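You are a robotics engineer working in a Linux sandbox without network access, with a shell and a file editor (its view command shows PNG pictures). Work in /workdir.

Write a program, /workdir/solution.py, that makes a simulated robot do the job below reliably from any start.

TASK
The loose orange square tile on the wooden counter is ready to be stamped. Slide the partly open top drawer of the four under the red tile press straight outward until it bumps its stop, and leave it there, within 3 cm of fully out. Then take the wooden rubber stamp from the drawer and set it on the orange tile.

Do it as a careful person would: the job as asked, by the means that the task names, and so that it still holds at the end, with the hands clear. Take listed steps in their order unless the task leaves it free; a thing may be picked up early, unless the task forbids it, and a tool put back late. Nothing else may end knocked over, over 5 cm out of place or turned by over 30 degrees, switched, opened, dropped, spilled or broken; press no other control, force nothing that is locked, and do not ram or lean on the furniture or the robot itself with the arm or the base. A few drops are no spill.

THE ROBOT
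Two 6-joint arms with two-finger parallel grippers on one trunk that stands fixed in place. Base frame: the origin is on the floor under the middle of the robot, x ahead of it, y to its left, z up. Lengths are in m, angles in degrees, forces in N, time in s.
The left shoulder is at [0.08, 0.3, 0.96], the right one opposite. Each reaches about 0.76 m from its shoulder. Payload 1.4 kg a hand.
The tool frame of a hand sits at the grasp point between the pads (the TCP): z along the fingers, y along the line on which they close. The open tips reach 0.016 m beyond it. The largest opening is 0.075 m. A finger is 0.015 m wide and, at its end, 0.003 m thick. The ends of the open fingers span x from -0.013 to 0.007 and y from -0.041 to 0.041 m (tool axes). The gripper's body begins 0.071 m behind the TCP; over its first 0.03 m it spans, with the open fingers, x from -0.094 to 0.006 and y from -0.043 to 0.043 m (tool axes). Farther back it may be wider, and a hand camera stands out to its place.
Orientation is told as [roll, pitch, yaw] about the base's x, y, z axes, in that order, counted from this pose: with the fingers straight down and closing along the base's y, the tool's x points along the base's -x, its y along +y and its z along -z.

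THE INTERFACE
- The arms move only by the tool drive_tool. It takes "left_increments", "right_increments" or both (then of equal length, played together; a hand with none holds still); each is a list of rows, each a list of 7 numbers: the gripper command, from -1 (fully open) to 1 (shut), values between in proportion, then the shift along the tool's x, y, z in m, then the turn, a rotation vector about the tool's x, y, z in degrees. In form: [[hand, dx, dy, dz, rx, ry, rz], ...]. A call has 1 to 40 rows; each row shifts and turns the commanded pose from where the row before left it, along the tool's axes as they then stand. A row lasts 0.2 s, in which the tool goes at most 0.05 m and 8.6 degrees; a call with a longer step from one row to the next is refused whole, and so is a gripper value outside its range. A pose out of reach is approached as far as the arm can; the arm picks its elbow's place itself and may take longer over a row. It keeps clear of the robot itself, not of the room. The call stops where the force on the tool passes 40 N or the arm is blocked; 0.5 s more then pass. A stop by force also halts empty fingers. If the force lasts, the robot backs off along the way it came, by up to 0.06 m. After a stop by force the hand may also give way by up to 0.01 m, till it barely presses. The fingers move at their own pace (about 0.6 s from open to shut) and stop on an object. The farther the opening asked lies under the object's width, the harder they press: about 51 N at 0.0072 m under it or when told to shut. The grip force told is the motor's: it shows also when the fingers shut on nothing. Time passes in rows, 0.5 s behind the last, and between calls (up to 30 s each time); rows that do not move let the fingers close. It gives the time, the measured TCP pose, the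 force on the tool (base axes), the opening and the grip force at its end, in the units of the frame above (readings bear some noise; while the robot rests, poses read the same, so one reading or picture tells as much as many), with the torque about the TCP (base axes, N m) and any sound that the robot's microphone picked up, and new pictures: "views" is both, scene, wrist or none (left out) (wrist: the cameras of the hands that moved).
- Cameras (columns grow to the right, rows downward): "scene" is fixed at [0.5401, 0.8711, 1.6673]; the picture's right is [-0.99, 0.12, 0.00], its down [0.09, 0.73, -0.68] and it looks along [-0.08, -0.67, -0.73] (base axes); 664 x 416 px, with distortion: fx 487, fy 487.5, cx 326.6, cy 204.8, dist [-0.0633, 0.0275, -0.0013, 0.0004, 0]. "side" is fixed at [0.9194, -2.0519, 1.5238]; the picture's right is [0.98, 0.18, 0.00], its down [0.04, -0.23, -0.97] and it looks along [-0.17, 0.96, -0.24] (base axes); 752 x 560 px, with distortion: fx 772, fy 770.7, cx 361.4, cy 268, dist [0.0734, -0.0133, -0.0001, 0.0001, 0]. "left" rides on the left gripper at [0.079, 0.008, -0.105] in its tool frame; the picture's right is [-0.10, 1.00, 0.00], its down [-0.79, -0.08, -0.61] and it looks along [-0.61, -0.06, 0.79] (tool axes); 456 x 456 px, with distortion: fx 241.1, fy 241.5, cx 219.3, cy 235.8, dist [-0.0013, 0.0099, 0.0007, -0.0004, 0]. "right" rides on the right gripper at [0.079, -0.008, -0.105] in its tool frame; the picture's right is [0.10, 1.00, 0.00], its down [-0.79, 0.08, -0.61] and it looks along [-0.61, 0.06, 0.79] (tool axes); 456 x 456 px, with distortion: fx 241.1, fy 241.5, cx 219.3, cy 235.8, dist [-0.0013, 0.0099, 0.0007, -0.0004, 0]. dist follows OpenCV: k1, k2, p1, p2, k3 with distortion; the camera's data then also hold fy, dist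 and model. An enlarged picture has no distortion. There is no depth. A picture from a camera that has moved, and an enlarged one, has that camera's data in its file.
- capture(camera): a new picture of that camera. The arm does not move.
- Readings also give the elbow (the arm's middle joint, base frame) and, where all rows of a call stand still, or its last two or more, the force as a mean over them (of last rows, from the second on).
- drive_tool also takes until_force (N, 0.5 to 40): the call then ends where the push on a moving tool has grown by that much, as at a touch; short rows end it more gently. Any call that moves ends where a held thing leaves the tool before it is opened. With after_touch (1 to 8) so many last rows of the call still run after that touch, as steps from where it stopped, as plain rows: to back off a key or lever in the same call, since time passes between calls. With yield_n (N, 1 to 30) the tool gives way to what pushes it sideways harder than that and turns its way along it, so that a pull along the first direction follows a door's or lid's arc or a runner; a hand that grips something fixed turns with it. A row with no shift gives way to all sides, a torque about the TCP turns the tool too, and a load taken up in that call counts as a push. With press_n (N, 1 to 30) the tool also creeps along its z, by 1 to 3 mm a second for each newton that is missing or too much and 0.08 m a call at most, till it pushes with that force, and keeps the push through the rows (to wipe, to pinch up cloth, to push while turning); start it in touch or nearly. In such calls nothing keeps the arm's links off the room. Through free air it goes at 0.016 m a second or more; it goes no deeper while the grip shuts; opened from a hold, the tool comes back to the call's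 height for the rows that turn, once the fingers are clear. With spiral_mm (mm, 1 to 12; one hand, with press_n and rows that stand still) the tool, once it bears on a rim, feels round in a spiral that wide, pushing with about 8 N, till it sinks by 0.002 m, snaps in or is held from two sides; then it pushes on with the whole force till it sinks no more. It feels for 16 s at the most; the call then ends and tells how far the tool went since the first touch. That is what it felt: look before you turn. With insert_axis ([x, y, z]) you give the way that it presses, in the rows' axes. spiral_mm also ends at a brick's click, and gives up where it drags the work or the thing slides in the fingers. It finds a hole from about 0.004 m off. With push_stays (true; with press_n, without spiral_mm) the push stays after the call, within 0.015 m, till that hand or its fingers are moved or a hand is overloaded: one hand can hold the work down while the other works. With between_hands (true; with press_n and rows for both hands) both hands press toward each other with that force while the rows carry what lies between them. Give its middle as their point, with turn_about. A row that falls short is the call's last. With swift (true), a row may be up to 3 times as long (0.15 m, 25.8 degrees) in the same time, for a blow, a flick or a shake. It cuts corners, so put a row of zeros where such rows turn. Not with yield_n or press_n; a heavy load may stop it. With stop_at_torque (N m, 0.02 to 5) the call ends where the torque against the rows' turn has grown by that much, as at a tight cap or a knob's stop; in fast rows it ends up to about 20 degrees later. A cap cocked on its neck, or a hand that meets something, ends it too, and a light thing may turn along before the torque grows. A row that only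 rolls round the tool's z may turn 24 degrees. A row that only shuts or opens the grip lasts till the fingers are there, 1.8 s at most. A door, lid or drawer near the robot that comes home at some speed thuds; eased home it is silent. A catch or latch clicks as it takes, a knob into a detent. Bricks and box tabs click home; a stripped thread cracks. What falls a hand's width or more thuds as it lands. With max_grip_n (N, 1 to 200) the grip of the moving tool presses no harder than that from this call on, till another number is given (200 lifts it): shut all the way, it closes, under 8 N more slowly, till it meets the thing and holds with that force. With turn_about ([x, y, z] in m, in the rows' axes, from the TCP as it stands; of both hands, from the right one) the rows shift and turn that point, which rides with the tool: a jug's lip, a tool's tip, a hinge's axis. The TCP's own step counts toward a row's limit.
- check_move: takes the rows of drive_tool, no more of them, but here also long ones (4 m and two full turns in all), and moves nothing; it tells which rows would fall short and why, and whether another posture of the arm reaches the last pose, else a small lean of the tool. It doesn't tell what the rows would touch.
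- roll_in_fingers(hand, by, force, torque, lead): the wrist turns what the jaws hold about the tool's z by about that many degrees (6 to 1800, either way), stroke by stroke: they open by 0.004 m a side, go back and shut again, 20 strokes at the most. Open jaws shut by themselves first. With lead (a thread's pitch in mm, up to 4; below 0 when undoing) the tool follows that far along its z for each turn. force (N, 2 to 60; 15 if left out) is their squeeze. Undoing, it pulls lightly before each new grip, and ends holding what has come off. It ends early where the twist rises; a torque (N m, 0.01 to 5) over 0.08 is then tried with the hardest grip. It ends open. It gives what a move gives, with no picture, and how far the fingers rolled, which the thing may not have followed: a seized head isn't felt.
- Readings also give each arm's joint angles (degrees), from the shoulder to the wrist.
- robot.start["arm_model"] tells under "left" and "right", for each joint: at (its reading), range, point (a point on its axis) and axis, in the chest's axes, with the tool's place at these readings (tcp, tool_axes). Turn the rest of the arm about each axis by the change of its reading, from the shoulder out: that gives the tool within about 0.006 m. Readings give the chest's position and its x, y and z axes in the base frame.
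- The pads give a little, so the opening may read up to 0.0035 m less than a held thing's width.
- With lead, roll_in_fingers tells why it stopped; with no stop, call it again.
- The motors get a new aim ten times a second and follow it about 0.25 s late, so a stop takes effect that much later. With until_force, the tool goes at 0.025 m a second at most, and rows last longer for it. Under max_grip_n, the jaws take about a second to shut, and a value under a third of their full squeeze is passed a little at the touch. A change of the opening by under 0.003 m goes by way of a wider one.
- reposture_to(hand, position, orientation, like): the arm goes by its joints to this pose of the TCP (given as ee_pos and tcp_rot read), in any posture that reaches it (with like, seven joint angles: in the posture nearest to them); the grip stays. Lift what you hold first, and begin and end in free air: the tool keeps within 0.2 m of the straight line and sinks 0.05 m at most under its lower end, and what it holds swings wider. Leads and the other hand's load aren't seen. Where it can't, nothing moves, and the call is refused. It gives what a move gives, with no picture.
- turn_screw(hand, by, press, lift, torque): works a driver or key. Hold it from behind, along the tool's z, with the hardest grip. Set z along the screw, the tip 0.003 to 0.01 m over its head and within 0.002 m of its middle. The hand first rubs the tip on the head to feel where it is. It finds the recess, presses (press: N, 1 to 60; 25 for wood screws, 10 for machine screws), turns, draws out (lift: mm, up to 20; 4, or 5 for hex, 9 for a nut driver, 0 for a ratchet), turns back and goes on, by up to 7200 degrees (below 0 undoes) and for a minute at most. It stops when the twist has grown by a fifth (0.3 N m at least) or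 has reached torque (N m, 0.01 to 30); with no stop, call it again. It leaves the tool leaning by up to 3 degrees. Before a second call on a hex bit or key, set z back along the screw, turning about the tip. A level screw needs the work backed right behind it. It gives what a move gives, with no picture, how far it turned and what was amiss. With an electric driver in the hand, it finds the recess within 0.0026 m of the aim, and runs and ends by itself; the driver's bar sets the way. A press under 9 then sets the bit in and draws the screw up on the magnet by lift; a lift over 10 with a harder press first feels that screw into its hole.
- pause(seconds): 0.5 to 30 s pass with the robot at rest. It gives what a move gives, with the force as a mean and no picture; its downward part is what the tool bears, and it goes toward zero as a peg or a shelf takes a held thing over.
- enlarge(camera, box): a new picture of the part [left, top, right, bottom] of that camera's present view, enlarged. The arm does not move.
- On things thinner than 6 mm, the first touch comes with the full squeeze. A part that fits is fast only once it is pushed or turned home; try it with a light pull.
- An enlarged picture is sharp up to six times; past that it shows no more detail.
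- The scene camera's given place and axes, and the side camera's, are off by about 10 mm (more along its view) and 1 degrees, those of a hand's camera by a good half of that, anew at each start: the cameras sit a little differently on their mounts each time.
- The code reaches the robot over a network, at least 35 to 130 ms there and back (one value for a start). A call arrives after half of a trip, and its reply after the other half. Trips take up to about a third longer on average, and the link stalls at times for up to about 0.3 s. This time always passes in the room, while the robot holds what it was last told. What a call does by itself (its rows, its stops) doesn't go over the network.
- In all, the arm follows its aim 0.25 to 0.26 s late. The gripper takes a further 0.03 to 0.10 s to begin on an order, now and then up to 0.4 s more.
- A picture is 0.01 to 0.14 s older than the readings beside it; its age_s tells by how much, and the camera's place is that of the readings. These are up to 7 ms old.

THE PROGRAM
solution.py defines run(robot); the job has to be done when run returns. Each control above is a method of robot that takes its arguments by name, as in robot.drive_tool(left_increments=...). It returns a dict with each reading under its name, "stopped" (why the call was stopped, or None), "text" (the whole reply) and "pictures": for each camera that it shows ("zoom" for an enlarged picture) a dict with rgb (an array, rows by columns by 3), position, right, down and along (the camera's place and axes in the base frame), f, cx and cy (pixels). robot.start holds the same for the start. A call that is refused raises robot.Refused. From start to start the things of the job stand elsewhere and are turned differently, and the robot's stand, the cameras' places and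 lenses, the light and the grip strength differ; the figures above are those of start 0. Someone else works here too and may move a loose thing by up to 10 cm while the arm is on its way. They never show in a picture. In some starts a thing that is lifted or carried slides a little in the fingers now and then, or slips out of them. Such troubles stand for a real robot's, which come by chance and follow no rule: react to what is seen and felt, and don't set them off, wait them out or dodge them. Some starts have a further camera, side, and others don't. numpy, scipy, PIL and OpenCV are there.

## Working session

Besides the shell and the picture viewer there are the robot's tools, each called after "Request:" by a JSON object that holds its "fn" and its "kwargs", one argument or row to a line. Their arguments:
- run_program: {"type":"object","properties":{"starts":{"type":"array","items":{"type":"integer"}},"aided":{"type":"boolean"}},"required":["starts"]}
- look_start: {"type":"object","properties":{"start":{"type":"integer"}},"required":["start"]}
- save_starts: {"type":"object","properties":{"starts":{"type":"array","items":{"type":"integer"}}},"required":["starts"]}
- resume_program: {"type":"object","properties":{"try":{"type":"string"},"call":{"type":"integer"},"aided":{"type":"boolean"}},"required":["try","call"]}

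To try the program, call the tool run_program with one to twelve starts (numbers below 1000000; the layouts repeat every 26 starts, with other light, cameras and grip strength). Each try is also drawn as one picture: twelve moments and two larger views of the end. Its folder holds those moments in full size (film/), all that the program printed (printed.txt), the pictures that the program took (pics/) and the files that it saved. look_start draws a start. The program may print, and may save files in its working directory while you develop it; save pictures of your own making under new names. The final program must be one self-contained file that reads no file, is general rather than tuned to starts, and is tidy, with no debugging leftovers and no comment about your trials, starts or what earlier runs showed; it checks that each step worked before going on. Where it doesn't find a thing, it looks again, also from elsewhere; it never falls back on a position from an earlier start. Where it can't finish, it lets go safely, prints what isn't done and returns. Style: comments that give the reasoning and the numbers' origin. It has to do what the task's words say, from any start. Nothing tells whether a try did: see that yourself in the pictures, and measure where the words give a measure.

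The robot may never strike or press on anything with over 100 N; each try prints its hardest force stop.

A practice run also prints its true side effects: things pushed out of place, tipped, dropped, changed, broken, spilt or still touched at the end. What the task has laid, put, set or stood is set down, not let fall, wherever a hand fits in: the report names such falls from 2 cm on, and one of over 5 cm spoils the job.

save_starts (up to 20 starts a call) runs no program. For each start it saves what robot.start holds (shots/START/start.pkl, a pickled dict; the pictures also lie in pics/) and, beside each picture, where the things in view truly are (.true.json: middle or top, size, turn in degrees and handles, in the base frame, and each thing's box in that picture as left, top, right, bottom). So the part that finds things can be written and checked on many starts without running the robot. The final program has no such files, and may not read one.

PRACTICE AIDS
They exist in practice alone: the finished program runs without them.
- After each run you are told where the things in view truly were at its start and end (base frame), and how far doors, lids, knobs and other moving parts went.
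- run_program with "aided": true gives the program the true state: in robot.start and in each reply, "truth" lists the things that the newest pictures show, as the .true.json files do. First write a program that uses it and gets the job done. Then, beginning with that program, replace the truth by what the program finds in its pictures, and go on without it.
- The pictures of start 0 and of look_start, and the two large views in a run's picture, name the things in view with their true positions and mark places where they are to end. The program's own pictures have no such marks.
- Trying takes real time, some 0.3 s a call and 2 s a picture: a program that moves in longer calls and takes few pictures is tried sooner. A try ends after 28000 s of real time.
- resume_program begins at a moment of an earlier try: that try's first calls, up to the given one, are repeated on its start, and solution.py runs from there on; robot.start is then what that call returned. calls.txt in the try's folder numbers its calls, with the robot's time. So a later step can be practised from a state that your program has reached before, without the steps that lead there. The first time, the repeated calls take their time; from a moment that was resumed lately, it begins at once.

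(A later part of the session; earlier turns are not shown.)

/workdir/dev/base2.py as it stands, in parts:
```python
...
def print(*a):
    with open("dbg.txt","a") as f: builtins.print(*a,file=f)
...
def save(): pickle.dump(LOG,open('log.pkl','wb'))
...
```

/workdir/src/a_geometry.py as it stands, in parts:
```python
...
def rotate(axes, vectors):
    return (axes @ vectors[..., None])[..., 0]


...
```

Request:
{"fn": "run_program", "kwargs": {
  "starts": [184,186,190,193,195,197,199,203,207,182,200,204]
}}

```text
start 184: the program ran to its end; ended at 149 s after 77 calls; force stops 0; side effects: none; picture: runs/024_start184/film.png
truly, at the start (base frame, m): top counter drawer middle [0.784, 0.171, 0.779], slid to 0.1 (shut 0.0, open 0.475); rubber stamp middle [0.936, 0.357, 0.795], turned -31.0 degrees; terracotta tile middle [0.616, 0.206, 0.915], turned 138.0 degrees; press ram middle [0.785, 0.247, 1.048], slid to -0.0 (shut 0.0, open 0.05)
truly, at the end (base frame, m): top counter drawer middle [0.519, -0.094, 0.779], slid to 0.475 (shut 0.0, open 0.475); rubber stamp middle [0.619, 0.21, 0.956], turned -18.0 degrees; terracotta tile middle [0.618, 0.207, 0.915], turned 138.0 degrees; press ram middle [0.785, 0.247, 1.048], slid to -0.0 (shut 0.0, open 0.05); round-end wooden modelling tool middle [0.475, 0.089, 0.762], turned 45.0 degrees; press lever middle [0.88, 0.236, 1.218], turned to -0.0 degrees (shut 0.0, open 100.0); pointed wooden modelling tool middle [0.518, 0.047, 0.762], turned 47.0 degrees; pencil middle [0.53, -0.153, 0.763], turned 48.0 degrees; slant-end wooden modelling tool middle [0.56, 0.004, 0.762], turned 49.0 degrees; ruler middle [0.636, -0.175, 0.761], turned 45.0 degrees
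truly, parts that move: top counter drawer slides from 0 (shut) to 475 (open) mm: 100 at the start, 99.9 to 475 on the way, 475 at the end; press ram slides from 0 (shut) to 50 (open) mm: -0 at the start, -0 to -0 on the way, -0 at the end; second counter drawer slides from 0 (shut) to 475 (open) mm: 0 at the start, 0 to 0 on the way, 0 at the end; press lever turns from 0 (shut) to 100 (open) degrees: -0 at the start, -0 to -0 on the way, -0 at the end; third counter drawer slides from 0 (shut) to 475 (open) mm: 0 at the start, 0 to 0 on the way, 0 at the end
The drawer is out at its stop and the stamp stands on the tile.

start 186: the program ran to its end; ended at 126 s after 67 calls; force stops 0; side effects: none; picture: runs/024_start186/film.png
truly, at the start (base frame, m): top counter drawer middle [0.819, 0.207, 0.779], slid to 0.1 (shut 0.0, open 0.475); terracotta tile middle [0.638, 0.324, 0.915], turned 72.0 degrees; round-end wooden modelling tool middle [0.783, 0.397, 0.762], turned 45.0 degrees; small ring mould middle [0.759, 0.331, 0.632], turned 45.0 degrees; pointed wooden modelling tool middle [0.826, 0.355, 0.762], turned 47.0 degrees
truly, at the end (base frame, m): top counter drawer middle [0.554, -0.058, 0.779], slid to 0.475 (shut 0.0, open 0.475); rubber stamp middle [0.642, 0.325, 0.956], turned -47.0 degrees; terracotta tile middle [0.638, 0.324, 0.915], turned 72.0 degrees; press ram middle [0.82, 0.283, 1.048], slid to -0.0 (shut 0.0, open 0.05); round-end wooden modelling tool middle [0.518, 0.132, 0.762], turned 45.0 degrees; pointed wooden modelling tool middle [0.561, 0.09, 0.762], turned 47.0 degrees; press lever middle [0.916, 0.271, 1.218], turned to -0.0 degrees (shut 0.0, open 100.0); slant-end wooden modelling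 tool middle [0.603, 0.047, 0.762], turned 49.0 degrees; pencil middle [0.565, -0.118, 0.763], turned 48.0 degrees
truly, parts that move: top counter drawer slides from 0 (shut) to 475 (open) mm: 100 at the start, 100 to 475 on the way, 475 at the end; press ram slides from 0 (shut) to 50 (open) mm: -0 at the start, -0 to -0 on the way, -0 at the end; second counter drawer slides from 0 (shut) to 475 (open) mm: 0 at the start, 0 to 0 on the way, 0 at the end; press lever turns from 0 (shut) to 100 (open) degrees: -0 at the start, -0 to -0 on the way, -0 at the end; third counter drawer slides from 0 (shut) to 475 (open) mm: 0 at the start, 0 to 0 on the way, 0 at the end
The drawer is out at its stop and the stamp stands on the tile.

start 190: the program ran to its end; ended at 126 s after 66 calls; force stops 0; side effects: none; picture: runs/024_start190/film.png
truly, at the start (base frame, m): top counter drawer middle [0.819, 0.207, 0.779], slid to 0.1 (shut 0.0, open 0.475); rubber stamp middle [0.977, 0.357, 0.795], turned 145.0 degrees; terracotta tile middle [0.682, 0.385, 0.915], turned -153.0 degrees; round-end wooden modelling tool middle [0.715, 0.329, 0.762], turned 45.0 degrees; pointed wooden modelling tool middle [0.757, 0.286, 0.762], turned 47.0 degrees; slant-end wooden modelling tool middle [0.8, 0.244, 0.762], turned 49.0 degrees; small ring mould middle [0.759, 0.331, 0.632], turned 45.0 degrees
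truly, at the end (base frame, m): top counter drawer middle [0.554, -0.058, 0.779], slid to 0.4749 (shut 0.0, open 0.475); rubber stamp middle [0.689, 0.39, 0.956], turned 171.0 degrees; terracotta tile middle [0.683, 0.386, 0.915], turned -153.0 degrees; press ram middle [0.82, 0.283, 1.048], slid to -0.0 (shut 0.0, open 0.05); press lever middle [0.916, 0.271, 1.218], turned to -0.0 degrees (shut 0.0, open 100.0); round-end wooden modelling tool middle [0.45, 0.064, 0.762], turned 45.0 degrees; pencil middle [0.565, -0.118, 0.763], turned 48.0 degrees; pointed wooden modelling tool middle [0.492, 0.021, 0.762], turned 47.0 degrees
truly, parts that move: top counter drawer slides from 0 (shut) to 475 (open) mm: 100 at the start, 100 to 475 on the way, 474.9 at the end; press ram slides from 0 (shut) to 50 (open) mm: -0 at the start, -0 to -0 on the way, -0 at the end; second counter drawer slides from 0 (shut) to 475 (open) mm: 0 at the start, 0 to 0 on the way, 0 at the end; press lever turns from 0 (shut) to 100 (open) degrees: -0 at the start, -0 to -0 on the way, -0 at the end; third counter drawer slides from 0 (shut) to 475 (open) mm: 0 at the start, 0 to 0 on the way, 0 at the end
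The drawer is out at its stop and the stamp stands on the tile.

start 193: the program ran to its end; ended at 118 s after 66 calls; force stops 0; side effects: none; picture: runs/024_start193/film.png
truly, at the start (base frame, m): top counter drawer middle [0.784, 0.242, 0.779], slid to 0.1 (shut 0.0, open 0.475); rubber stamp middle [0.765, 0.467, 0.795], turned 109.0 degrees; terracotta tile middle [0.665, 0.424, 0.915], turned 158.0 degrees; round-end wooden modelling tool middle [0.678, 0.299, 0.762], turned 45.0 degrees; pointed wooden modelling tool middle [0.721, 0.257, 0.762], turned 47.0 degrees; slant-end wooden modelling tool middle [0.763, 0.214, 0.762], turned 49.0 degrees; press ram middle [0.785, 0.318, 1.048], slid to -0.0 (shut 0.0, open 0.05); pencil middle [0.795, 0.182, 0.763], turned 48.0 degrees
truly, at the end (base frame, m): top counter drawer middle [0.519, -0.023, 0.779], slid to 0.4749 (shut 0.0, open 0.475); rubber stamp middle [0.666, 0.422, 0.956], turned 93.0 degrees; terracotta tile middle [0.665, 0.424, 0.915], turned 158.0 degrees; press ram middle [0.785, 0.318, 1.048], slid to -0.0 (shut 0.0, open 0.05); press lever middle [0.88, 0.307, 1.218], turned to -0.0 degrees (shut 0.0, open 100.0); pencil middle [0.53, -0.083, 0.763], turned 48.0 degrees
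truly, parts that move: top counter drawer slides from 0 (shut) to 475 (open) mm: 100 at the start, 100 to 474.9 on the way, 474.9 at the end; press ram slides from 0 (shut) to 50 (open) mm: -0 at the start, -0 to -0 on the way, -0 at the end; second counter drawer slides from 0 (shut) to 475 (open) mm: 0 at the start, 0 to 0 on the way, 0 at the end; press lever turns from 0 (shut) to 100 (open) degrees: -0 at the start, -0 to -0 on the way, -0 at the end
The drawer is out at its stop and the stamp stands on the tile.

start 195: the program ran to its end; ended at 135 s after 73 calls; force stops 0; side effects: none; picture: runs/024_start195/film.png
truly, at the start (base frame, m): top counter drawer middle [0.819, 0.207, 0.779], slid to 0.1 (shut 0.0, open 0.475); terracotta tile middle [0.605, 0.293, 0.915], turned 157.0 degrees; round-end wooden modelling tool middle [0.658, 0.319, 0.762], turned 45.0 degrees; pointed wooden modelling tool middle [0.701, 0.276, 0.762], turned 47.0 degrees; slant-end wooden modelling tool middle [0.743, 0.234, 0.762], turned 49.0 degrees; small ring mould middle [0.759, 0.331, 0.632], turned 45.0 degrees
truly, at the end (base frame, m): top counter drawer middle [0.554, -0.058, 0.779], slid to 0.475 (shut 0.0, open 0.475); rubber stamp middle [0.606, 0.297, 0.956], turned -23.0 degrees; terracotta tile middle [0.607, 0.293, 0.915], turned 157.0 degrees; press ram middle [0.82, 0.283, 1.048], slid to -0.0 (shut 0.0, open 0.05); round-end wooden modelling tool middle [0.393, 0.054, 0.762], turned 45.0 degrees; pointed wooden modelling tool middle [0.436, 0.011, 0.762], turned 47.0 degrees; press lever middle [0.916, 0.271, 1.218], turned to -0.0 degrees (shut 0.0, open 100.0); pencil middle [0.565, -0.118, 0.763], turned 48.0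 degrees; slant-end wooden modelling tool middle [0.478, -0.031, 0.762], turned 49.0 degrees
truly, parts that move: top counter drawer slides from 0 (shut) to 475 (open) mm: 100 at the start, 100 to 475 on the way, 475 at the end; press ram slides from 0 (shut) to 50 (open) mm: -0 at the start, -0 to -0 on the way, -0 at the end; second counter drawer slides from 0 (shut) to 475 (open) mm: 0 at the start, 0 to 0 on the way, 0 at the end; third counter drawer slides from 0 (shut) to 475 (open) mm: 0 at the start, 0 to 0 on the way, 0 at the end; press lever turns from 0 (shut) to 100 (open) degrees: -0 at the start, -0 to -0 on the way, -0 at the end
The drawer is out at its stop and the stamp stands on the tile.

start 197: the program ran to its end; ended at 127 s after 69 calls; force stops 0; side effects: none; picture: runs/024_start197/film.png
truly, at the start (base frame, m): top counter drawer middle [0.89, 0.207, 0.779], slid to 0.1 (shut 0.0, open 0.475); terracotta tile middle [0.732, 0.367, 0.915], turned 66.0 degrees
truly, at the end (base frame, m): top counter drawer middle [0.625, -0.058, 0.779], slid to 0.475 (shut 0.0, open 0.475); rubber stamp middle [0.718, 0.366, 0.956], turned 51.0 degrees; terracotta tile middle [0.732, 0.367, 0.915], turned 66.0 degrees; press ram middle [0.891, 0.283, 1.048], slid to -0.0 (shut 0.0, open 0.05); press lever middle [0.986, 0.271, 1.218], turned to -0.0 degrees (shut 0.0, open 100.0); round-end wooden modelling tool middle [0.465, 0.008, 0.762], turned 45.0 degrees
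truly, parts that move: top counter drawer slides from 0 (shut) to 475 (open) mm: 100 at the start, 100 to 475 on the way, 475 at the end; press ram slides from 0 (shut) to 50 (open) mm: -0 at the start, -0 to -0 on the way, -0 at the end; second counter drawer slides from 0 (shut) to 475 (open) mm: 0 at the start, 0 to 0 on the way, 0 at the end; third counter drawer slides from 0 (shut) to 475 (open) mm: 0 at the start, 0 to 0 on the way, 0 at the end; press lever turns from 0 (shut) to 100 (open) degrees: -0 at the start, -0 to -0 on the way, -0 at the end
The drawer is out at its stop and the stamp stands on the tile.

start 199: the program ran to its end; ended at 127 s after 71 calls; force stops 0; side effects: none; picture: runs/024_start199/film.png
truly, at the start (base frame, m): top counter drawer middle [0.819, 0.277, 0.779], slid to 0.1 (shut 0.0, open 0.475); terracotta tile middle [0.605, 0.368, 0.915], turned 36.0 degrees; round-end wooden modelling tool middle [0.704, 0.388, 0.762], turned 45.0 degrees; pointed wooden modelling tool middle [0.746, 0.346, 0.762], turned 47.0 degrees; slant-end wooden modelling tool middle [0.788, 0.303, 0.762], turned 49.0 degrees
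truly, at the end (base frame, m): top counter drawer middle [0.554, 0.012, 0.779], slid to 0.475 (shut 0.0, open 0.475); rubber stamp middle [0.606, 0.372, 0.956], turned -136.0 degrees; terracotta tile middle [0.606, 0.368, 0.915], turned 36.0 degrees; press ram middle [0.82, 0.354, 1.048], slid to -0.0 (shut 0.0, open 0.05); round-end wooden modelling tool middle [0.438, 0.123, 0.762], turned 45.0 degrees; pointed wooden modelling tool middle [0.481, 0.081, 0.762], turned 47.0 degrees; press lever middle [0.916, 0.342, 1.218], turned to -0.0 degrees (shut 0.0, open 100.0); slant-end wooden modelling tool middle [0.523, 0.038, 0.762], turned 49.0 degrees
truly, parts that move: top counter drawer slides from 0 (shut) to 475 (open) mm: 100 at the start, 100 to 475 on the way, 475 at the end; press ram slides from 0 (shut) to 50 (open) mm: -0 at the start, -0 to -0 on the way, -0 at the end; second counter drawer slides from 0 (shut) to 475 (open) mm: 0 at the start, 0 to 0 on the way, 0 at the end; press lever turns from 0 (shut) to 100 (open) degrees: -0 at the start, -0 to -0 on the way, -0 at the end; third counter drawer slides from 0 (shut) to 475 (open) mm: 0 at the start, 0 to 0 on the way, 0 at the end
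The drawer is out at its stop and the stamp stands on the tile.

start 203: the program ran to its end; ended at 118 s after 67 calls; force stops 0; side effects: none; picture: runs/024_start203/film.png
truly, at the start (base frame, m): top counter drawer middle [0.854, 0.242, 0.779], slid to 0.1 (shut 0.0, open 0.475); rubber stamp middle [0.798, 0.424, 0.795], turned 162.0 degrees; terracotta tile middle [0.681, 0.394, 0.915], turned -60.0 degrees
truly, at the end (base frame, m): top counter drawer middle [0.589, -0.023, 0.779], slid to 0.475 (shut 0.0, open 0.475); rubber stamp middle [0.683, 0.397, 0.956], turned 128.0 degrees; terracotta tile middle [0.681, 0.394, 0.915], turned -60.0 degrees; press ram middle [0.856, 0.318, 1.048], slid to -0.0 (shut 0.0, open 0.05); press lever middle [0.951, 0.307, 1.218], turned to -0.0 degrees (shut 0.0, open 100.0); round-end wooden modelling tool middle [0.416, 0.101, 0.762], turned 45.0 degrees; pointed wooden modelling tool middle [0.459, 0.059, 0.762], turned 47.0 degrees
truly, parts that move: top counter drawer slides from 0 (shut) to 475 (open) mm: 100 at the start, 100 to 475 on the way, 475 at the end; press ram slides from 0 (shut) to 50 (open) mm: -0 at the start, -0 to -0 on the way, -0 at the end; second counter drawer slides from 0 (shut) to 475 (open) mm: 0 at the start, 0 to 0 on the way, 0 at the end; press lever turns from 0 (shut) to 100 (open) degrees: -0 at the start, -0 to -0 on the way, -0 at the end
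The drawer is out at its stop and the stamp stands on the tile.

start 207: the program ran to its end; ended at 119 s after 65 calls; force stops 0; side effects: none; picture: runs/024_start207/film.png
truly, at the start (base frame, m): top counter drawer middle [0.89, 0.207, 0.779], slid to 0.1 (shut 0.0, open 0.475); rubber stamp middle [1.015, 0.305, 0.795], turned 37.0 degrees; terracotta tile middle [0.675, 0.318, 0.915], turned -48.0 degrees; pointed wooden modelling tool middle [0.773, 0.231, 0.762], turned 47.0 degrees
truly, at the end (base frame, m): top counter drawer middle [0.625, -0.058, 0.779], slid to 0.475 (shut 0.0, open 0.475); rubber stamp middle [0.68, 0.319, 0.956], turned 75.0 degrees; terracotta tile middle [0.675, 0.318, 0.915], turned -48.0 degrees; press ram middle [0.891, 0.283, 1.048], slid to -0.0 (shut 0.0, open 0.05); round-end wooden modelling tool middle [0.465, 0.008, 0.762], turned 45.0 degrees; pointed wooden modelling tool middle [0.508, -0.034, 0.762], turned 47.0 degrees; press lever middle [0.986, 0.271, 1.218], turned to -0.0 degrees (shut 0.0, open 100.0); slant-end wooden modelling tool middle [0.55, -0.076, 0.762], turned 49.0 degrees
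truly, parts that move: top counter drawer slides from 0 (shut) to 475 (open) mm: 100 at the start, 100 to 475 on the way, 475 at the end; press ram slides from 0 (shut) to 50 (open) mm: -0 at the start, -0 to -0 on the way, -0 at the end; second counter drawer slides from 0 (shut) to 475 (open) mm: 0 at the start, 0 to 0 on the way, 0 at the end; press lever turns from 0 (shut) to 100 (open) degrees: -0 at the start, -0 to -0 on the way, -0 at the end
The drawer is out at its stop and the stamp stands on the tile.

start 182: the program ran to its end; ended at 125 s after 70 calls; force stops 0; side effects: none; picture: runs/024_start182/film.png
truly, at the start (base frame, m): top counter drawer middle [0.784, 0.242, 0.779], slid to 0.1 (shut 0.0, open 0.475); rubber stamp middle [0.957, 0.362, 0.795], turned 34.0 degrees; terracotta tile middle [0.627, 0.407, 0.915], turned -14.0 degrees; press ram middle [0.785, 0.318, 1.048], slid to -0.0 (shut 0.0, open 0.05); pencil middle [0.795, 0.182, 0.763], turned 48.0 degrees
truly, at the end (base frame, m): top counter drawer middle [0.519, -0.023, 0.779], slid to 0.4749 (shut 0.0, open 0.475); rubber stamp middle [0.634, 0.409, 0.956], turned 67.0 degrees; terracotta tile middle [0.629, 0.408, 0.915], turned -15.0 degrees; press ram middle [0.785, 0.318, 1.048], slid to -0.0 (shut 0.0, open 0.05); press lever middle [0.88, 0.307, 1.218], turned to -0.0 degrees (shut 0.0, open 100.0); round-end wooden modelling tool middle [0.478, 0.163, 0.762], turned 45.0 degrees; pointed wooden modelling tool middle [0.52, 0.12, 0.762], turned 47.0 degrees; pencil middle [0.53, -0.083, 0.763], turned 48.0 degrees
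truly, parts that move: top counter drawer slides from 0 (shut) to 475 (open) mm: 100 at the start, 100 to 475 on the way, 474.9 at the end; press ram slides from 0 (shut) to 50 (open) mm: -0 at the start, -0 to -0 on the way, -0 at the end; second counter drawer slides from 0 (shut) to 475 (open) mm: 0 at the start, 0 to 0 on the way, 0 at the end; press lever turns from 0 (shut) to 100 (open) degrees: -0 at the start, -0 to -0 on the way, -0 at the end; third counter drawer slides from 0 (shut) to 475 (open) mm: 0 at the start, 0 to 0 on the way, 0 at the end
The drawer is out at its stop and the stamp stands on the tile.

start 200: the program ran to its end; ended at 130 s after 73 calls; force stops 0; side effects: none; picture: runs/024_start200/film.png
truly, at the start (base frame, m): top counter drawer middle [0.819, 0.277, 0.779], slid to 0.1 (shut 0.0, open 0.475); terracotta tile middle [0.62, 0.366, 0.915], turned -170.0 degrees; round-end wooden modelling tool middle [0.653, 0.338, 0.762], turned 45.0 degrees; pointed wooden modelling tool middle [0.696, 0.296, 0.762], turned 47.0 degrees; slant-end wooden modelling tool middle [0.738, 0.253, 0.762], turned 49.0 degrees
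truly, at the end (base frame, m): top counter drawer middle [0.554, 0.012, 0.779], slid to 0.475 (shut 0.0, open 0.475); rubber stamp middle [0.624, 0.366, 0.956], turned 113.0 degrees; terracotta tile middle [0.62, 0.366, 0.915], turned -170.0 degrees; press ram middle [0.82, 0.354, 1.048], slid to -0.0 (shut 0.0, open 0.05); press lever middle [0.916, 0.342, 1.218], turned to -0.0 degrees (shut 0.0, open 100.0); round-end wooden modelling tool middle [0.388, 0.073, 0.762], turned 45.0 degrees
truly, parts that move: top counter drawer slides from 0 (shut) to 475 (open) mm: 100 at the start, 100 to 475 on the way, 475 at the end; press ram slides from 0 (shut) to 50 (open) mm: -0 at the start, -0 to -0 on the way, -0 at the end; second counter drawer slides from 0 (shut) to 475 (open) mm: 0 at the start, 0 to 0 on the way, 0 at the end; press lever turns from 0 (shut) to 100 (open) degrees: -0 at the start, -0 to -0 on the way, -0 at the end
The drawer is out at its stop and the stamp stands on the tile.

start 204: the program ran to its end; ended at 114 s after 65 calls; force stops 0; side effects: none; picture: runs/024_start204/film.png
truly, at the start (base frame, m): top counter drawer middle [0.819, 0.207, 0.779], slid to 0.1 (shut 0.0, open 0.475); terracotta tile middle [0.69, 0.194, 0.915], turned -45.0 degrees; small ring mould middle [0.759, 0.331, 0.632], turned 45.0 degrees
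truly, at the end (base frame, m): top counter drawer middle [0.554, -0.058, 0.779], slid to 0.475 (shut 0.0, open 0.475); rubber stamp middle [0.693, 0.194, 0.956], turned -118.0 degrees; terracotta tile middle [0.691, 0.194, 0.915], turned -45.0 degrees; press ram middle [0.82, 0.283, 1.048], slid to -0.0 (shut 0.0, open 0.05); round-end wooden modelling tool middle [0.487, 0.101, 0.762], turned 45.0 degrees; pointed wooden modelling tool middle [0.53, 0.059, 0.762], turned 47.0 degrees; slant-end wooden modelling tool middle [0.572, 0.016, 0.762], turned 49.0 degrees; press lever middle [0.916, 0.271, 1.218], turned to -0.0 degrees (shut 0.0, open 100.0); pencil middle [0.565, -0.118, 0.763], turned 48.0 degrees
truly, parts that move: top counter drawer slides from 0 (shut) to 475 (open) mm: 100 at the start, 100 to 475 on the way, 475 at the end; press ram slides from 0 (shut) to 50 (open) mm: -0 at the start, -0 to -0 on the way, -0 at the end; second counter drawer slides from 0 (shut) to 475 (open) mm: 0 at the start, 0 to 0 on the way, 0 at the end; third counter drawer slides from 0 (shut) to 475 (open) mm: 0 at the start, 0 to 0 on the way, 0 at the end; press lever turns from 0 (shut) to 100 (open) degrees: -0 at the start, -0 to -0 on the way, -0 at the end
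The drawer is out at its stop and the stamp stands on the tile.
```

View /workdir/runs/024_start184/film.png

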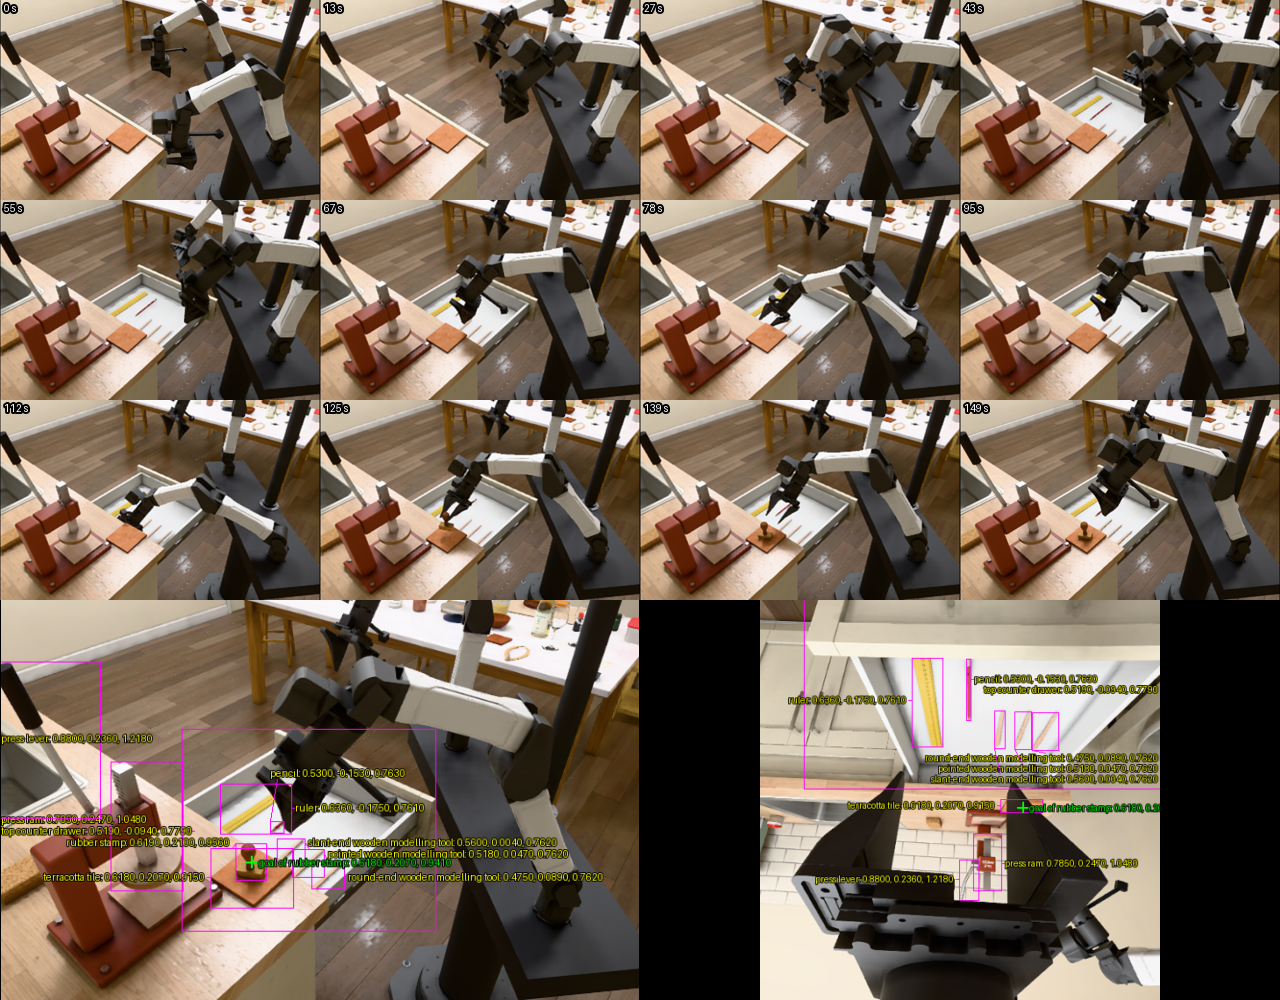

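```bash
cd /workdir; cp solution.py /workdir/dev/solution_024.py; cat runs/024_start184/calls.txt | cut -c1-170
```

```text
1 1.8 s drive_tool
2 3.6 s drive_tool
3 6.4 s drive_tool
4 10.0 s drive_tool
5 11.1 s pause
6 11.2 s capture
7 12.5 s pause
8 12.6 s capture
9 13.8 s pause
10 13.9 s capture
11 17.3 s pause
12 17.3 s capture
13 19.6 s pause
14 19.7 s capture
15 22.0 s drive_tool
16 27.2 s drive_tool
17 28.3 s pause
18 28.4 s capture
19 31.0 s drive_tool
20 32.1 s pause
21 32.2 s capture
22 34.5 s drive_tool
23 35.9 s drive_tool
24 37.5 s drive_tool
25 42.8 s drive_tool
26 47.6 s drive_tool
27 49.6 s drive_tool
28 51.0 s drive_tool
29 55.0 s drive_tool
30 60.4 s drive_tool
31 61.5 s pause
32 61.6 s capture
33 63.7 s pause
34 63.8 s capture
35 67.3 s drive_tool
36 68.4 s pause
37 68.5 s capture
38 70.8 s drive_tool
39 78.5 s drive_tool
40 79.6 s pause
41 79.7 s capture
42 81.6 s drive_tool
43 82.7 s pause
44 82.8 s capture
45 84.4 s drive_tool
46 86.6 s drive_tool
47 94.6 s drive_tool
48 95.7 s pause
49 95.8 s capture
50 98.1 s drive_tool
51 105.5 s drive_tool
52 106.6 s pause
53 106.7 s capture
54 108.8 s drive_tool
55 109.8 s pause
56 109.9 s capture
57 112.3 s drive_tool
58 113.7 s drive_tool
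59 116.1 s drive_tool
60 117.3 s drive_tool
61 118.4 s pause
62 118.5 s capture
63 125.0 s drive_tool
64 126.1 s drive_tool
65 127.2 s pause
66 127.3 s capture
67 130.5 s drive_tool
68 131.7 s drive_tool
69 134.2 s drive_tool
70 135.4 s drive_tool
71 136.8 s drive_tool
72 139.2 s drive_tool
73 145.6 s drive_tool
74 146.7 s pause
75 146.8 s capture
76 148.8 s pause
77 148.8 s capture
```

```bash
cd /workdir; ls runs/024_start184/pics | grep png; python - <<'E'
from PIL import Image
import glob
fs=sorted(glob.glob('runs/024_start184/pics/*left.png'))
print(fs)
fs=fs[-9:-3]
im=Image.new('RGB',(456*3,456*2))
for i,f in enumerate(fs): im.paste(Image.open(f).rotate(0),(456*(i%3),456*(i//3)))
im.save('dev/v.png')
E
```

```text
000_left.png
000_right.png
000_scene.png
000_side.png
007_left.png
010_right.png
012_right.png
014_right.png
017_left.png
022_right.png
025_right.png
041_right.png
043_right.png
047_left.png
052_left.png
055_left.png
062_left.png
067_left.png
070_left.png
078_left.png
083_left.png
095_left.png
097_right.png
['runs/024_start184/pics/000_left.png', 'runs/024_start184/pics/007_left.png', 'runs/024_start184/pics/017_left.png', 'runs/024_start184/pics/047_left.png', 'runs/024_start184/pics/052_left.png', 'runs/024_start184/pics/055_left.png', 'runs/024_start184/pics/062_left.png', 'runs/024_start184/pics/067_left.png', 'runs/024_start184/pics/070_left.png', 'runs/024_start184/pics/078_left.png', 'runs/024_start184/pics/083_left.png', 'runs/024_start184/pics/095_left.png']
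```

View /workdir/dev/v.png

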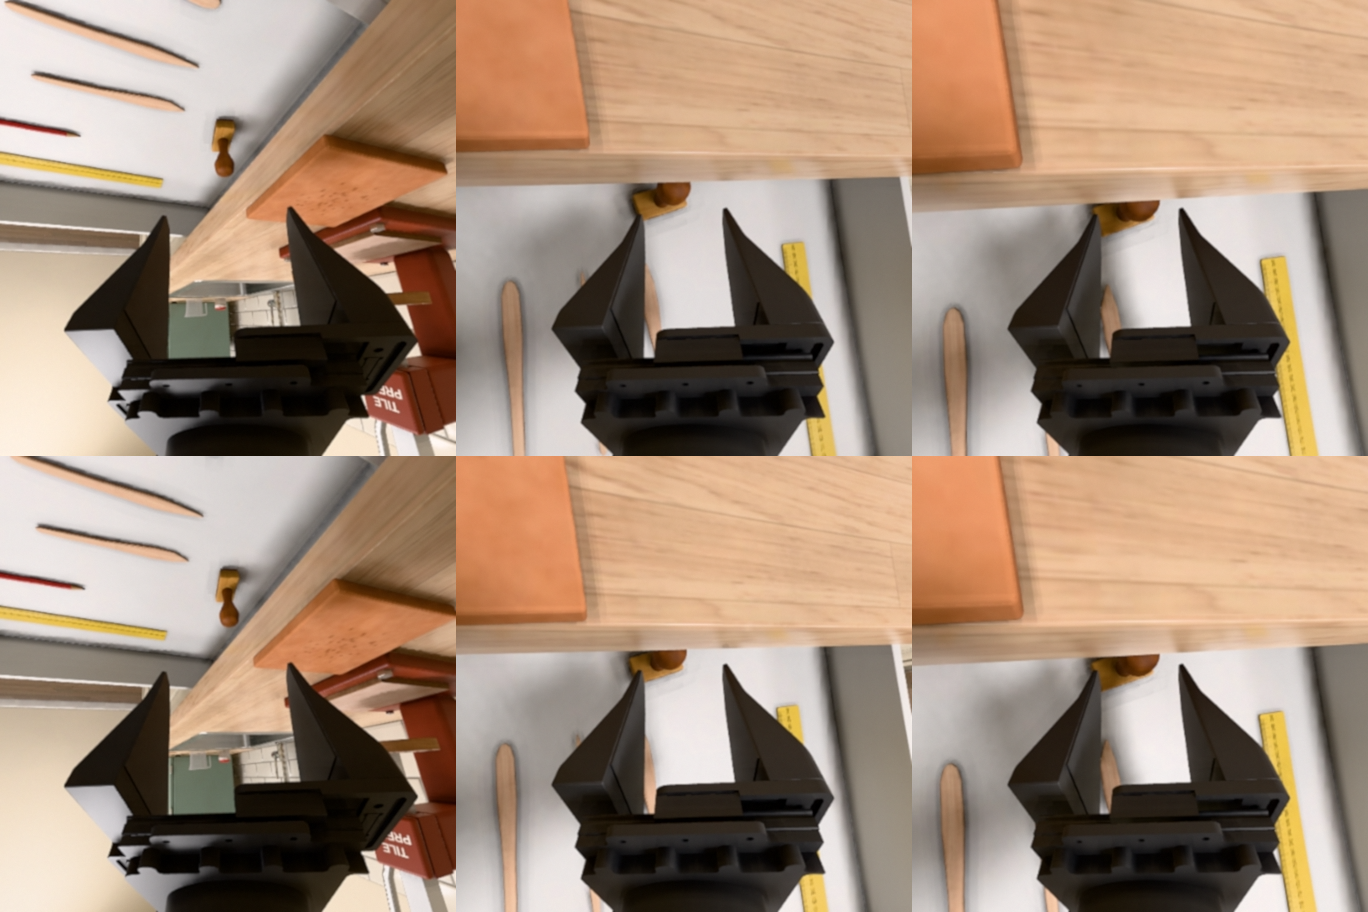

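```bash
cd /workdir; cat dev/tail.py; cat dev/w9.py; cat dev/sh.sh; ls runs | tail -60 | tr '\n' ' '
```

```text
# ---- development hooks
import pickle as _pk, time as _tm, functools as _ft, traceback as _tb
np.set_printoptions(precision=3,suppress=True,linewidth=220)
_LOG=[]; _T=[0.]; _depth=[0]; _TRUE={}
def _dbg(*a):
    with open('dbg.txt','a') as f: print('%5.1f'%_T[0],' '*_depth[0],*a,file=f)
class _Rob:
    def __init__(s,r): s.r=r; s.start=r.start; s.Refused=r.Refused; s.n=0; s.see(r.start)
    def see(s,r):
        t=r.get('truth',[]); t=t['things'] if isinstance(t,dict) else t
        for x in t: _TRUE[x['name']]=x
        if 'o' not in _TRUE and 'top counter drawer' in _TRUE:
            d=_TRUE['top counter drawer']; _TRUE['o']=np.array([*(np.array(d['handles'][0][:2])+d['now']*2**-.5),0])
    def __getattr__(s,k):
        def f(**kw):
            r=getattr(s.r,k)(**kw); s.n+=1; _T[0]=r.get('time_s',_T[0]); s.see(r); s.last=r if k!='capture' else getattr(s,'last',None)
            if r.get('stopped'): _dbg('STOP call',s.n,r['stopped'][:150],[r[h+'_force'] for h in('left','right') if h+'_increments' in kw])
            if 'sound' in r['text'] or 'heard' in r['text']: _dbg('SOUND',[l for l in r['text'].split('\n') if 'sound' in l or 'heard' in l])
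            return r
        return f
_C45=about(UP,np.pi/4)
def _true(name):
    x=_TRUE.get(name)
    return '' if x is None or 'o' not in _TRUE else 'TRUE %s yaw %s tilt %s'%((np.array(x['centre'])-_TRUE['o'])@_C45,x['yaw']-45,x['tilt'])
def _ang(R):
    az=np.degrees(np.arctan2(R[1,2],R[0,2])); dip=np.degrees(-np.arcsin(R[2,2])); r=np.degrees(turn_of(pointing(az,dip).T@R)[2]); return 'az %.0f dip %.0f roll %.0f slant %.0f'%(az,dip,r,np.degrees(np.arcsin(R[2,1])))
def _st(p): return None if p is None else 'mid %s tilt %.0f yaw %.0f'%(p[0]+p[1][:,2]*.0355,np.degrees(np.arccos(min(1,p[1][2,2]))),np.degrees(np.arctan2(p[1][1,0],p[1][0,0])))
def _wrap(owner,name,say,before=False):
    f=owner[name] if isinstance(owner,dict) else getattr(owner,name)
    def g(*a,**k):
        if before: _dbg('>',name); _depth[0]+=1
        t=_tm.process_time()
        try: r=f(*a,**k)
        finally: _depth[0]-=before
        s=say(r,*a,**k); t=_tm.process_time()-t
        if s is not None: _dbg(name,s,'(%.1fs)'%t if t>1 else '')
        return r
    owner.__setitem__(name,g) if isinstance(owner,dict) else setattr(owner,name,g)
_G=globals(); _S={}
_wrap(_G,'fit_edges',lambda r,*a,**k:_S.__setitem__('fit',r))
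_wrap(StampMatch,'fit',lambda r,*a,**k:_S.__setitem__('ov',max(_S.get('ov',0),r[0])))
_pic=Arm.picture
def _picture(s):
    v=_pic(s); v.exp=(v.eye,v.axes); v.call=s.robot.n; return v
Arm.picture=_picture
def _look(v,job,arm,**k):
    _LOG.append(dict(call=v.call,hand=arm.hand,view={a:(b.astype(np.uint8) if a=='free' else b) for a,b in vars(v).items()},opening=job.opening,tile=job.tile,stamp=job.stamp,load=arm.load,pose=arm.pose(),true=dict(_TRUE),mount=(arm.mount,arm.mount_axes)))
    return '%s #%d fit %.2f d %s mm %.1f deg op %s'%(arm.hand[0],v.call,_S['fit'],((v.eye-v.exp[0])*1000).round().astype(int),np.degrees(length(turn_of(v.axes@v.exp[1].T))),'%.3f'%v.opening if v.opening is not None else '')
_wrap(Job,'look',_look)
_wrap(Job,'recognise',lambda r,j,a:'%s %s fit %.2f'%(r,j.stand,_S['fit']))
_wrap(Job,'spot_stamp',lambda r,j,v:'%s ov %.2f %s %s'%(r,_S.pop('ov',0),_st(j.stamp) if r else '',_true('rubber stamp')))
_wrap(Job,'spot_tile',lambda r,j,v:'%s %s'%(j.tile[0],_true('terracotta tile')) if r else 'no')
_wrap(Job,'haul',lambda r,j,*a:'held %s w %.4f ov %.2f %s %s'%(r,j.left.width,_S.pop('ov',0),_st(j.stamp),_true('rubber stamp')))
_wrap(_G,'plan_carry',lambda r,a,*x:'None' if r is None and a.load else None)
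_wrap(Arm,'touch_down',lambda r,a:'-> %s F %s %s | %s'%(a.pose()[0],a.robot.last['left_force'],_true('rubber stamp'),a.robot.last['text'][:100].replace('\n',' ')))
_wrap(Job,'note',lambda r,*a:None if r else 'REJECTED')
_wrap(Job,'go',lambda r,j,a,g:None if r else 'FAILED')
_wrap(_G,'plan_pull',lambda r,*a:r and '%s y %.2f'%(_ang(r[0]),r[1]))
_wrap(_G,'plan_grip',lambda r,a,s,sp,b,**k:'to %s %s %s gap %.3f q %s'%(r[0][0],len(r[0][1]),_ang(r[1]),a.clearance(a.solve(knob_grip(s,r[1]),r[1])[None],b,KNOB_WIDTH)[0],np.degrees(a.solve(knob_grip(s,r[1]),r[1])).round()))
_wrap(Arm,'settle',lambda r,a,p,R,*x:'%s err %s mm %.1f deg'%(a.hand[0],((a.pose()[0]-p)*1000).round(1),np.degrees(length(turn_of(a.pose()[1]@R.T)))))
_wrap(Arm,'slide',lambda r,a,s,*x,**k:'%s %s -> %s F %s'%(a.hand[0],s,a.pose()[0],a.robot.last[a.hand+'_force']))
_wrap(Arm,'open_to',lambda r,a,w:'%s %.4f at %s %s'%(a.hand[0],a.width,a.pose()[0],_ang(a.pose()[1])) if w==0 and not a.load else None)
for _n in ('find_furniture','grip_handle','pull','release_handle','seek_stamp','seek_tile','close_in','carry_to_tile','put_back','lower','leave_stamp'):
    _wrap(Job,_n,lambda r,*a,**k:None,True)
_MOV=[]; _fol=Arm.follow; _drv=Arm.drive
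def _drive(s,rows,**k):
    _S['rows']=np.array(rows); return _drv(s,rows,**k)
def _follow_log(s,path,step=0.035):
    q0=s.joints; n=s.robot.n; r=_fol(s,path,step); path=np.atleast_2d(path); _MOV.append(dict(call=n+1,hand=s.hand,q0=q0,path=path,q1=s.joints,rows=_S['rows'],stopped=r))
    e=np.degrees(s.joints-path[-1]); m=s.chain.margin(path).min()
    if abs(e).max()>5 or m<0: _dbg('follow',s.hand[0],'#%d'%(n+1),'err',e.round(),'margin %.0f'%m,'end',np.degrees(path[-1]).round())
    return r
Arm.drive=_drive; Arm.follow=_follow_log
_run=run
def run(robot):
    try: _run(_Rob(robot))
    except Exception: _dbg(_tb.format_exc()); raise
    finally: _pk.dump(_LOG,open('log.pkl','wb')); _pk.dump(_MOV,open('mov.pkl','wb'))
"""w9.py RUN:call,... : edges + stamp fits, without truth"""
from w6 import *
ims=[]
for a in sys.argv[1:]:
    run,cs=a.split(':'); L=load(run)
    for c in map(int,cs.split(',')):
        e=L[c]; v=e['v']; im=bgr(v).copy()
        for ed in furniture_edges(e['opening']):
            p=np.linspace(*ed,60); p=p[v.sees(p,furniture_boxes(e['opening']))]
            for q in v.project(p): cv2.circle(im,tuple(q.round().astype(int)),0,(0,255,0))
        ims.append(im); S['all']=[]
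        t=find_tile(v,furniture_boxes(e['opening'])) or e['tile']
        if e['load'] is None: r=find_stamp(v,e['opening'],t,e['stamp'])
        else:
            p,R=e['pose']; r=follow_held_stamp(v,(p+R@e['load'][0],R@e['load'][1]),R[:,1],e['opening'],t)
        ov=sorted(S['all'],key=lambda x:-x[0])
        print(run,c,v.eye,[('%.2f'%o,(p[0]+.0355*p[1][:,2]).round(3).tolist(),round(np.degrees(np.arccos(min(1,p[1][2,2]))))) for o,p,m in ov[:5]])
        for o,p,m in ov[:2]: ims.append(show(m,p))
        while len(ims)%3: ims.append(im*0)
mont(ims,'v.png',6,320)
#!/bin/sh
# sh.sh run [from]
echo "== $1"; sed -n "/${2:-> close_in}/,\$p" /workdir/runs/$1/dbg.txt | grep -v "spot_tile no" | sed 's/stopped in row/row/; s/the force on the tool changed by as much as was asked; the commanded pose now lies on the row.s line, as far along as th*/F/; s/  */ /g' | cut -c1-${3:-150}
012_start31 012_start32 012_start41 013_start31 014_start111 014_start114 014_start116 014_start117 014_start118 014_start120 014_start121 014_start122 014_start123 014_start124 014_start125 014_start126 015_start1 015_start13 015_start16 015_start20 015_start22 015_start5 016_start13 017_start13 018_start130 018_start132 018_start134 018_start135 018_start138 018_start141 018_start143 018_start145 018_start150 018_start151 018_start154 018_start155 019_start134 020_start134 021_start13 021_start17 021_start18 021_start19 021_start21 021_start22 021_start3 021_start8 022_start17 023_start17 024_start182 024_start184 024_start186 024_start190 024_start193 024_start195 024_start197 024_start199 024_start200 024_start203 024_start204 024_start207 
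```

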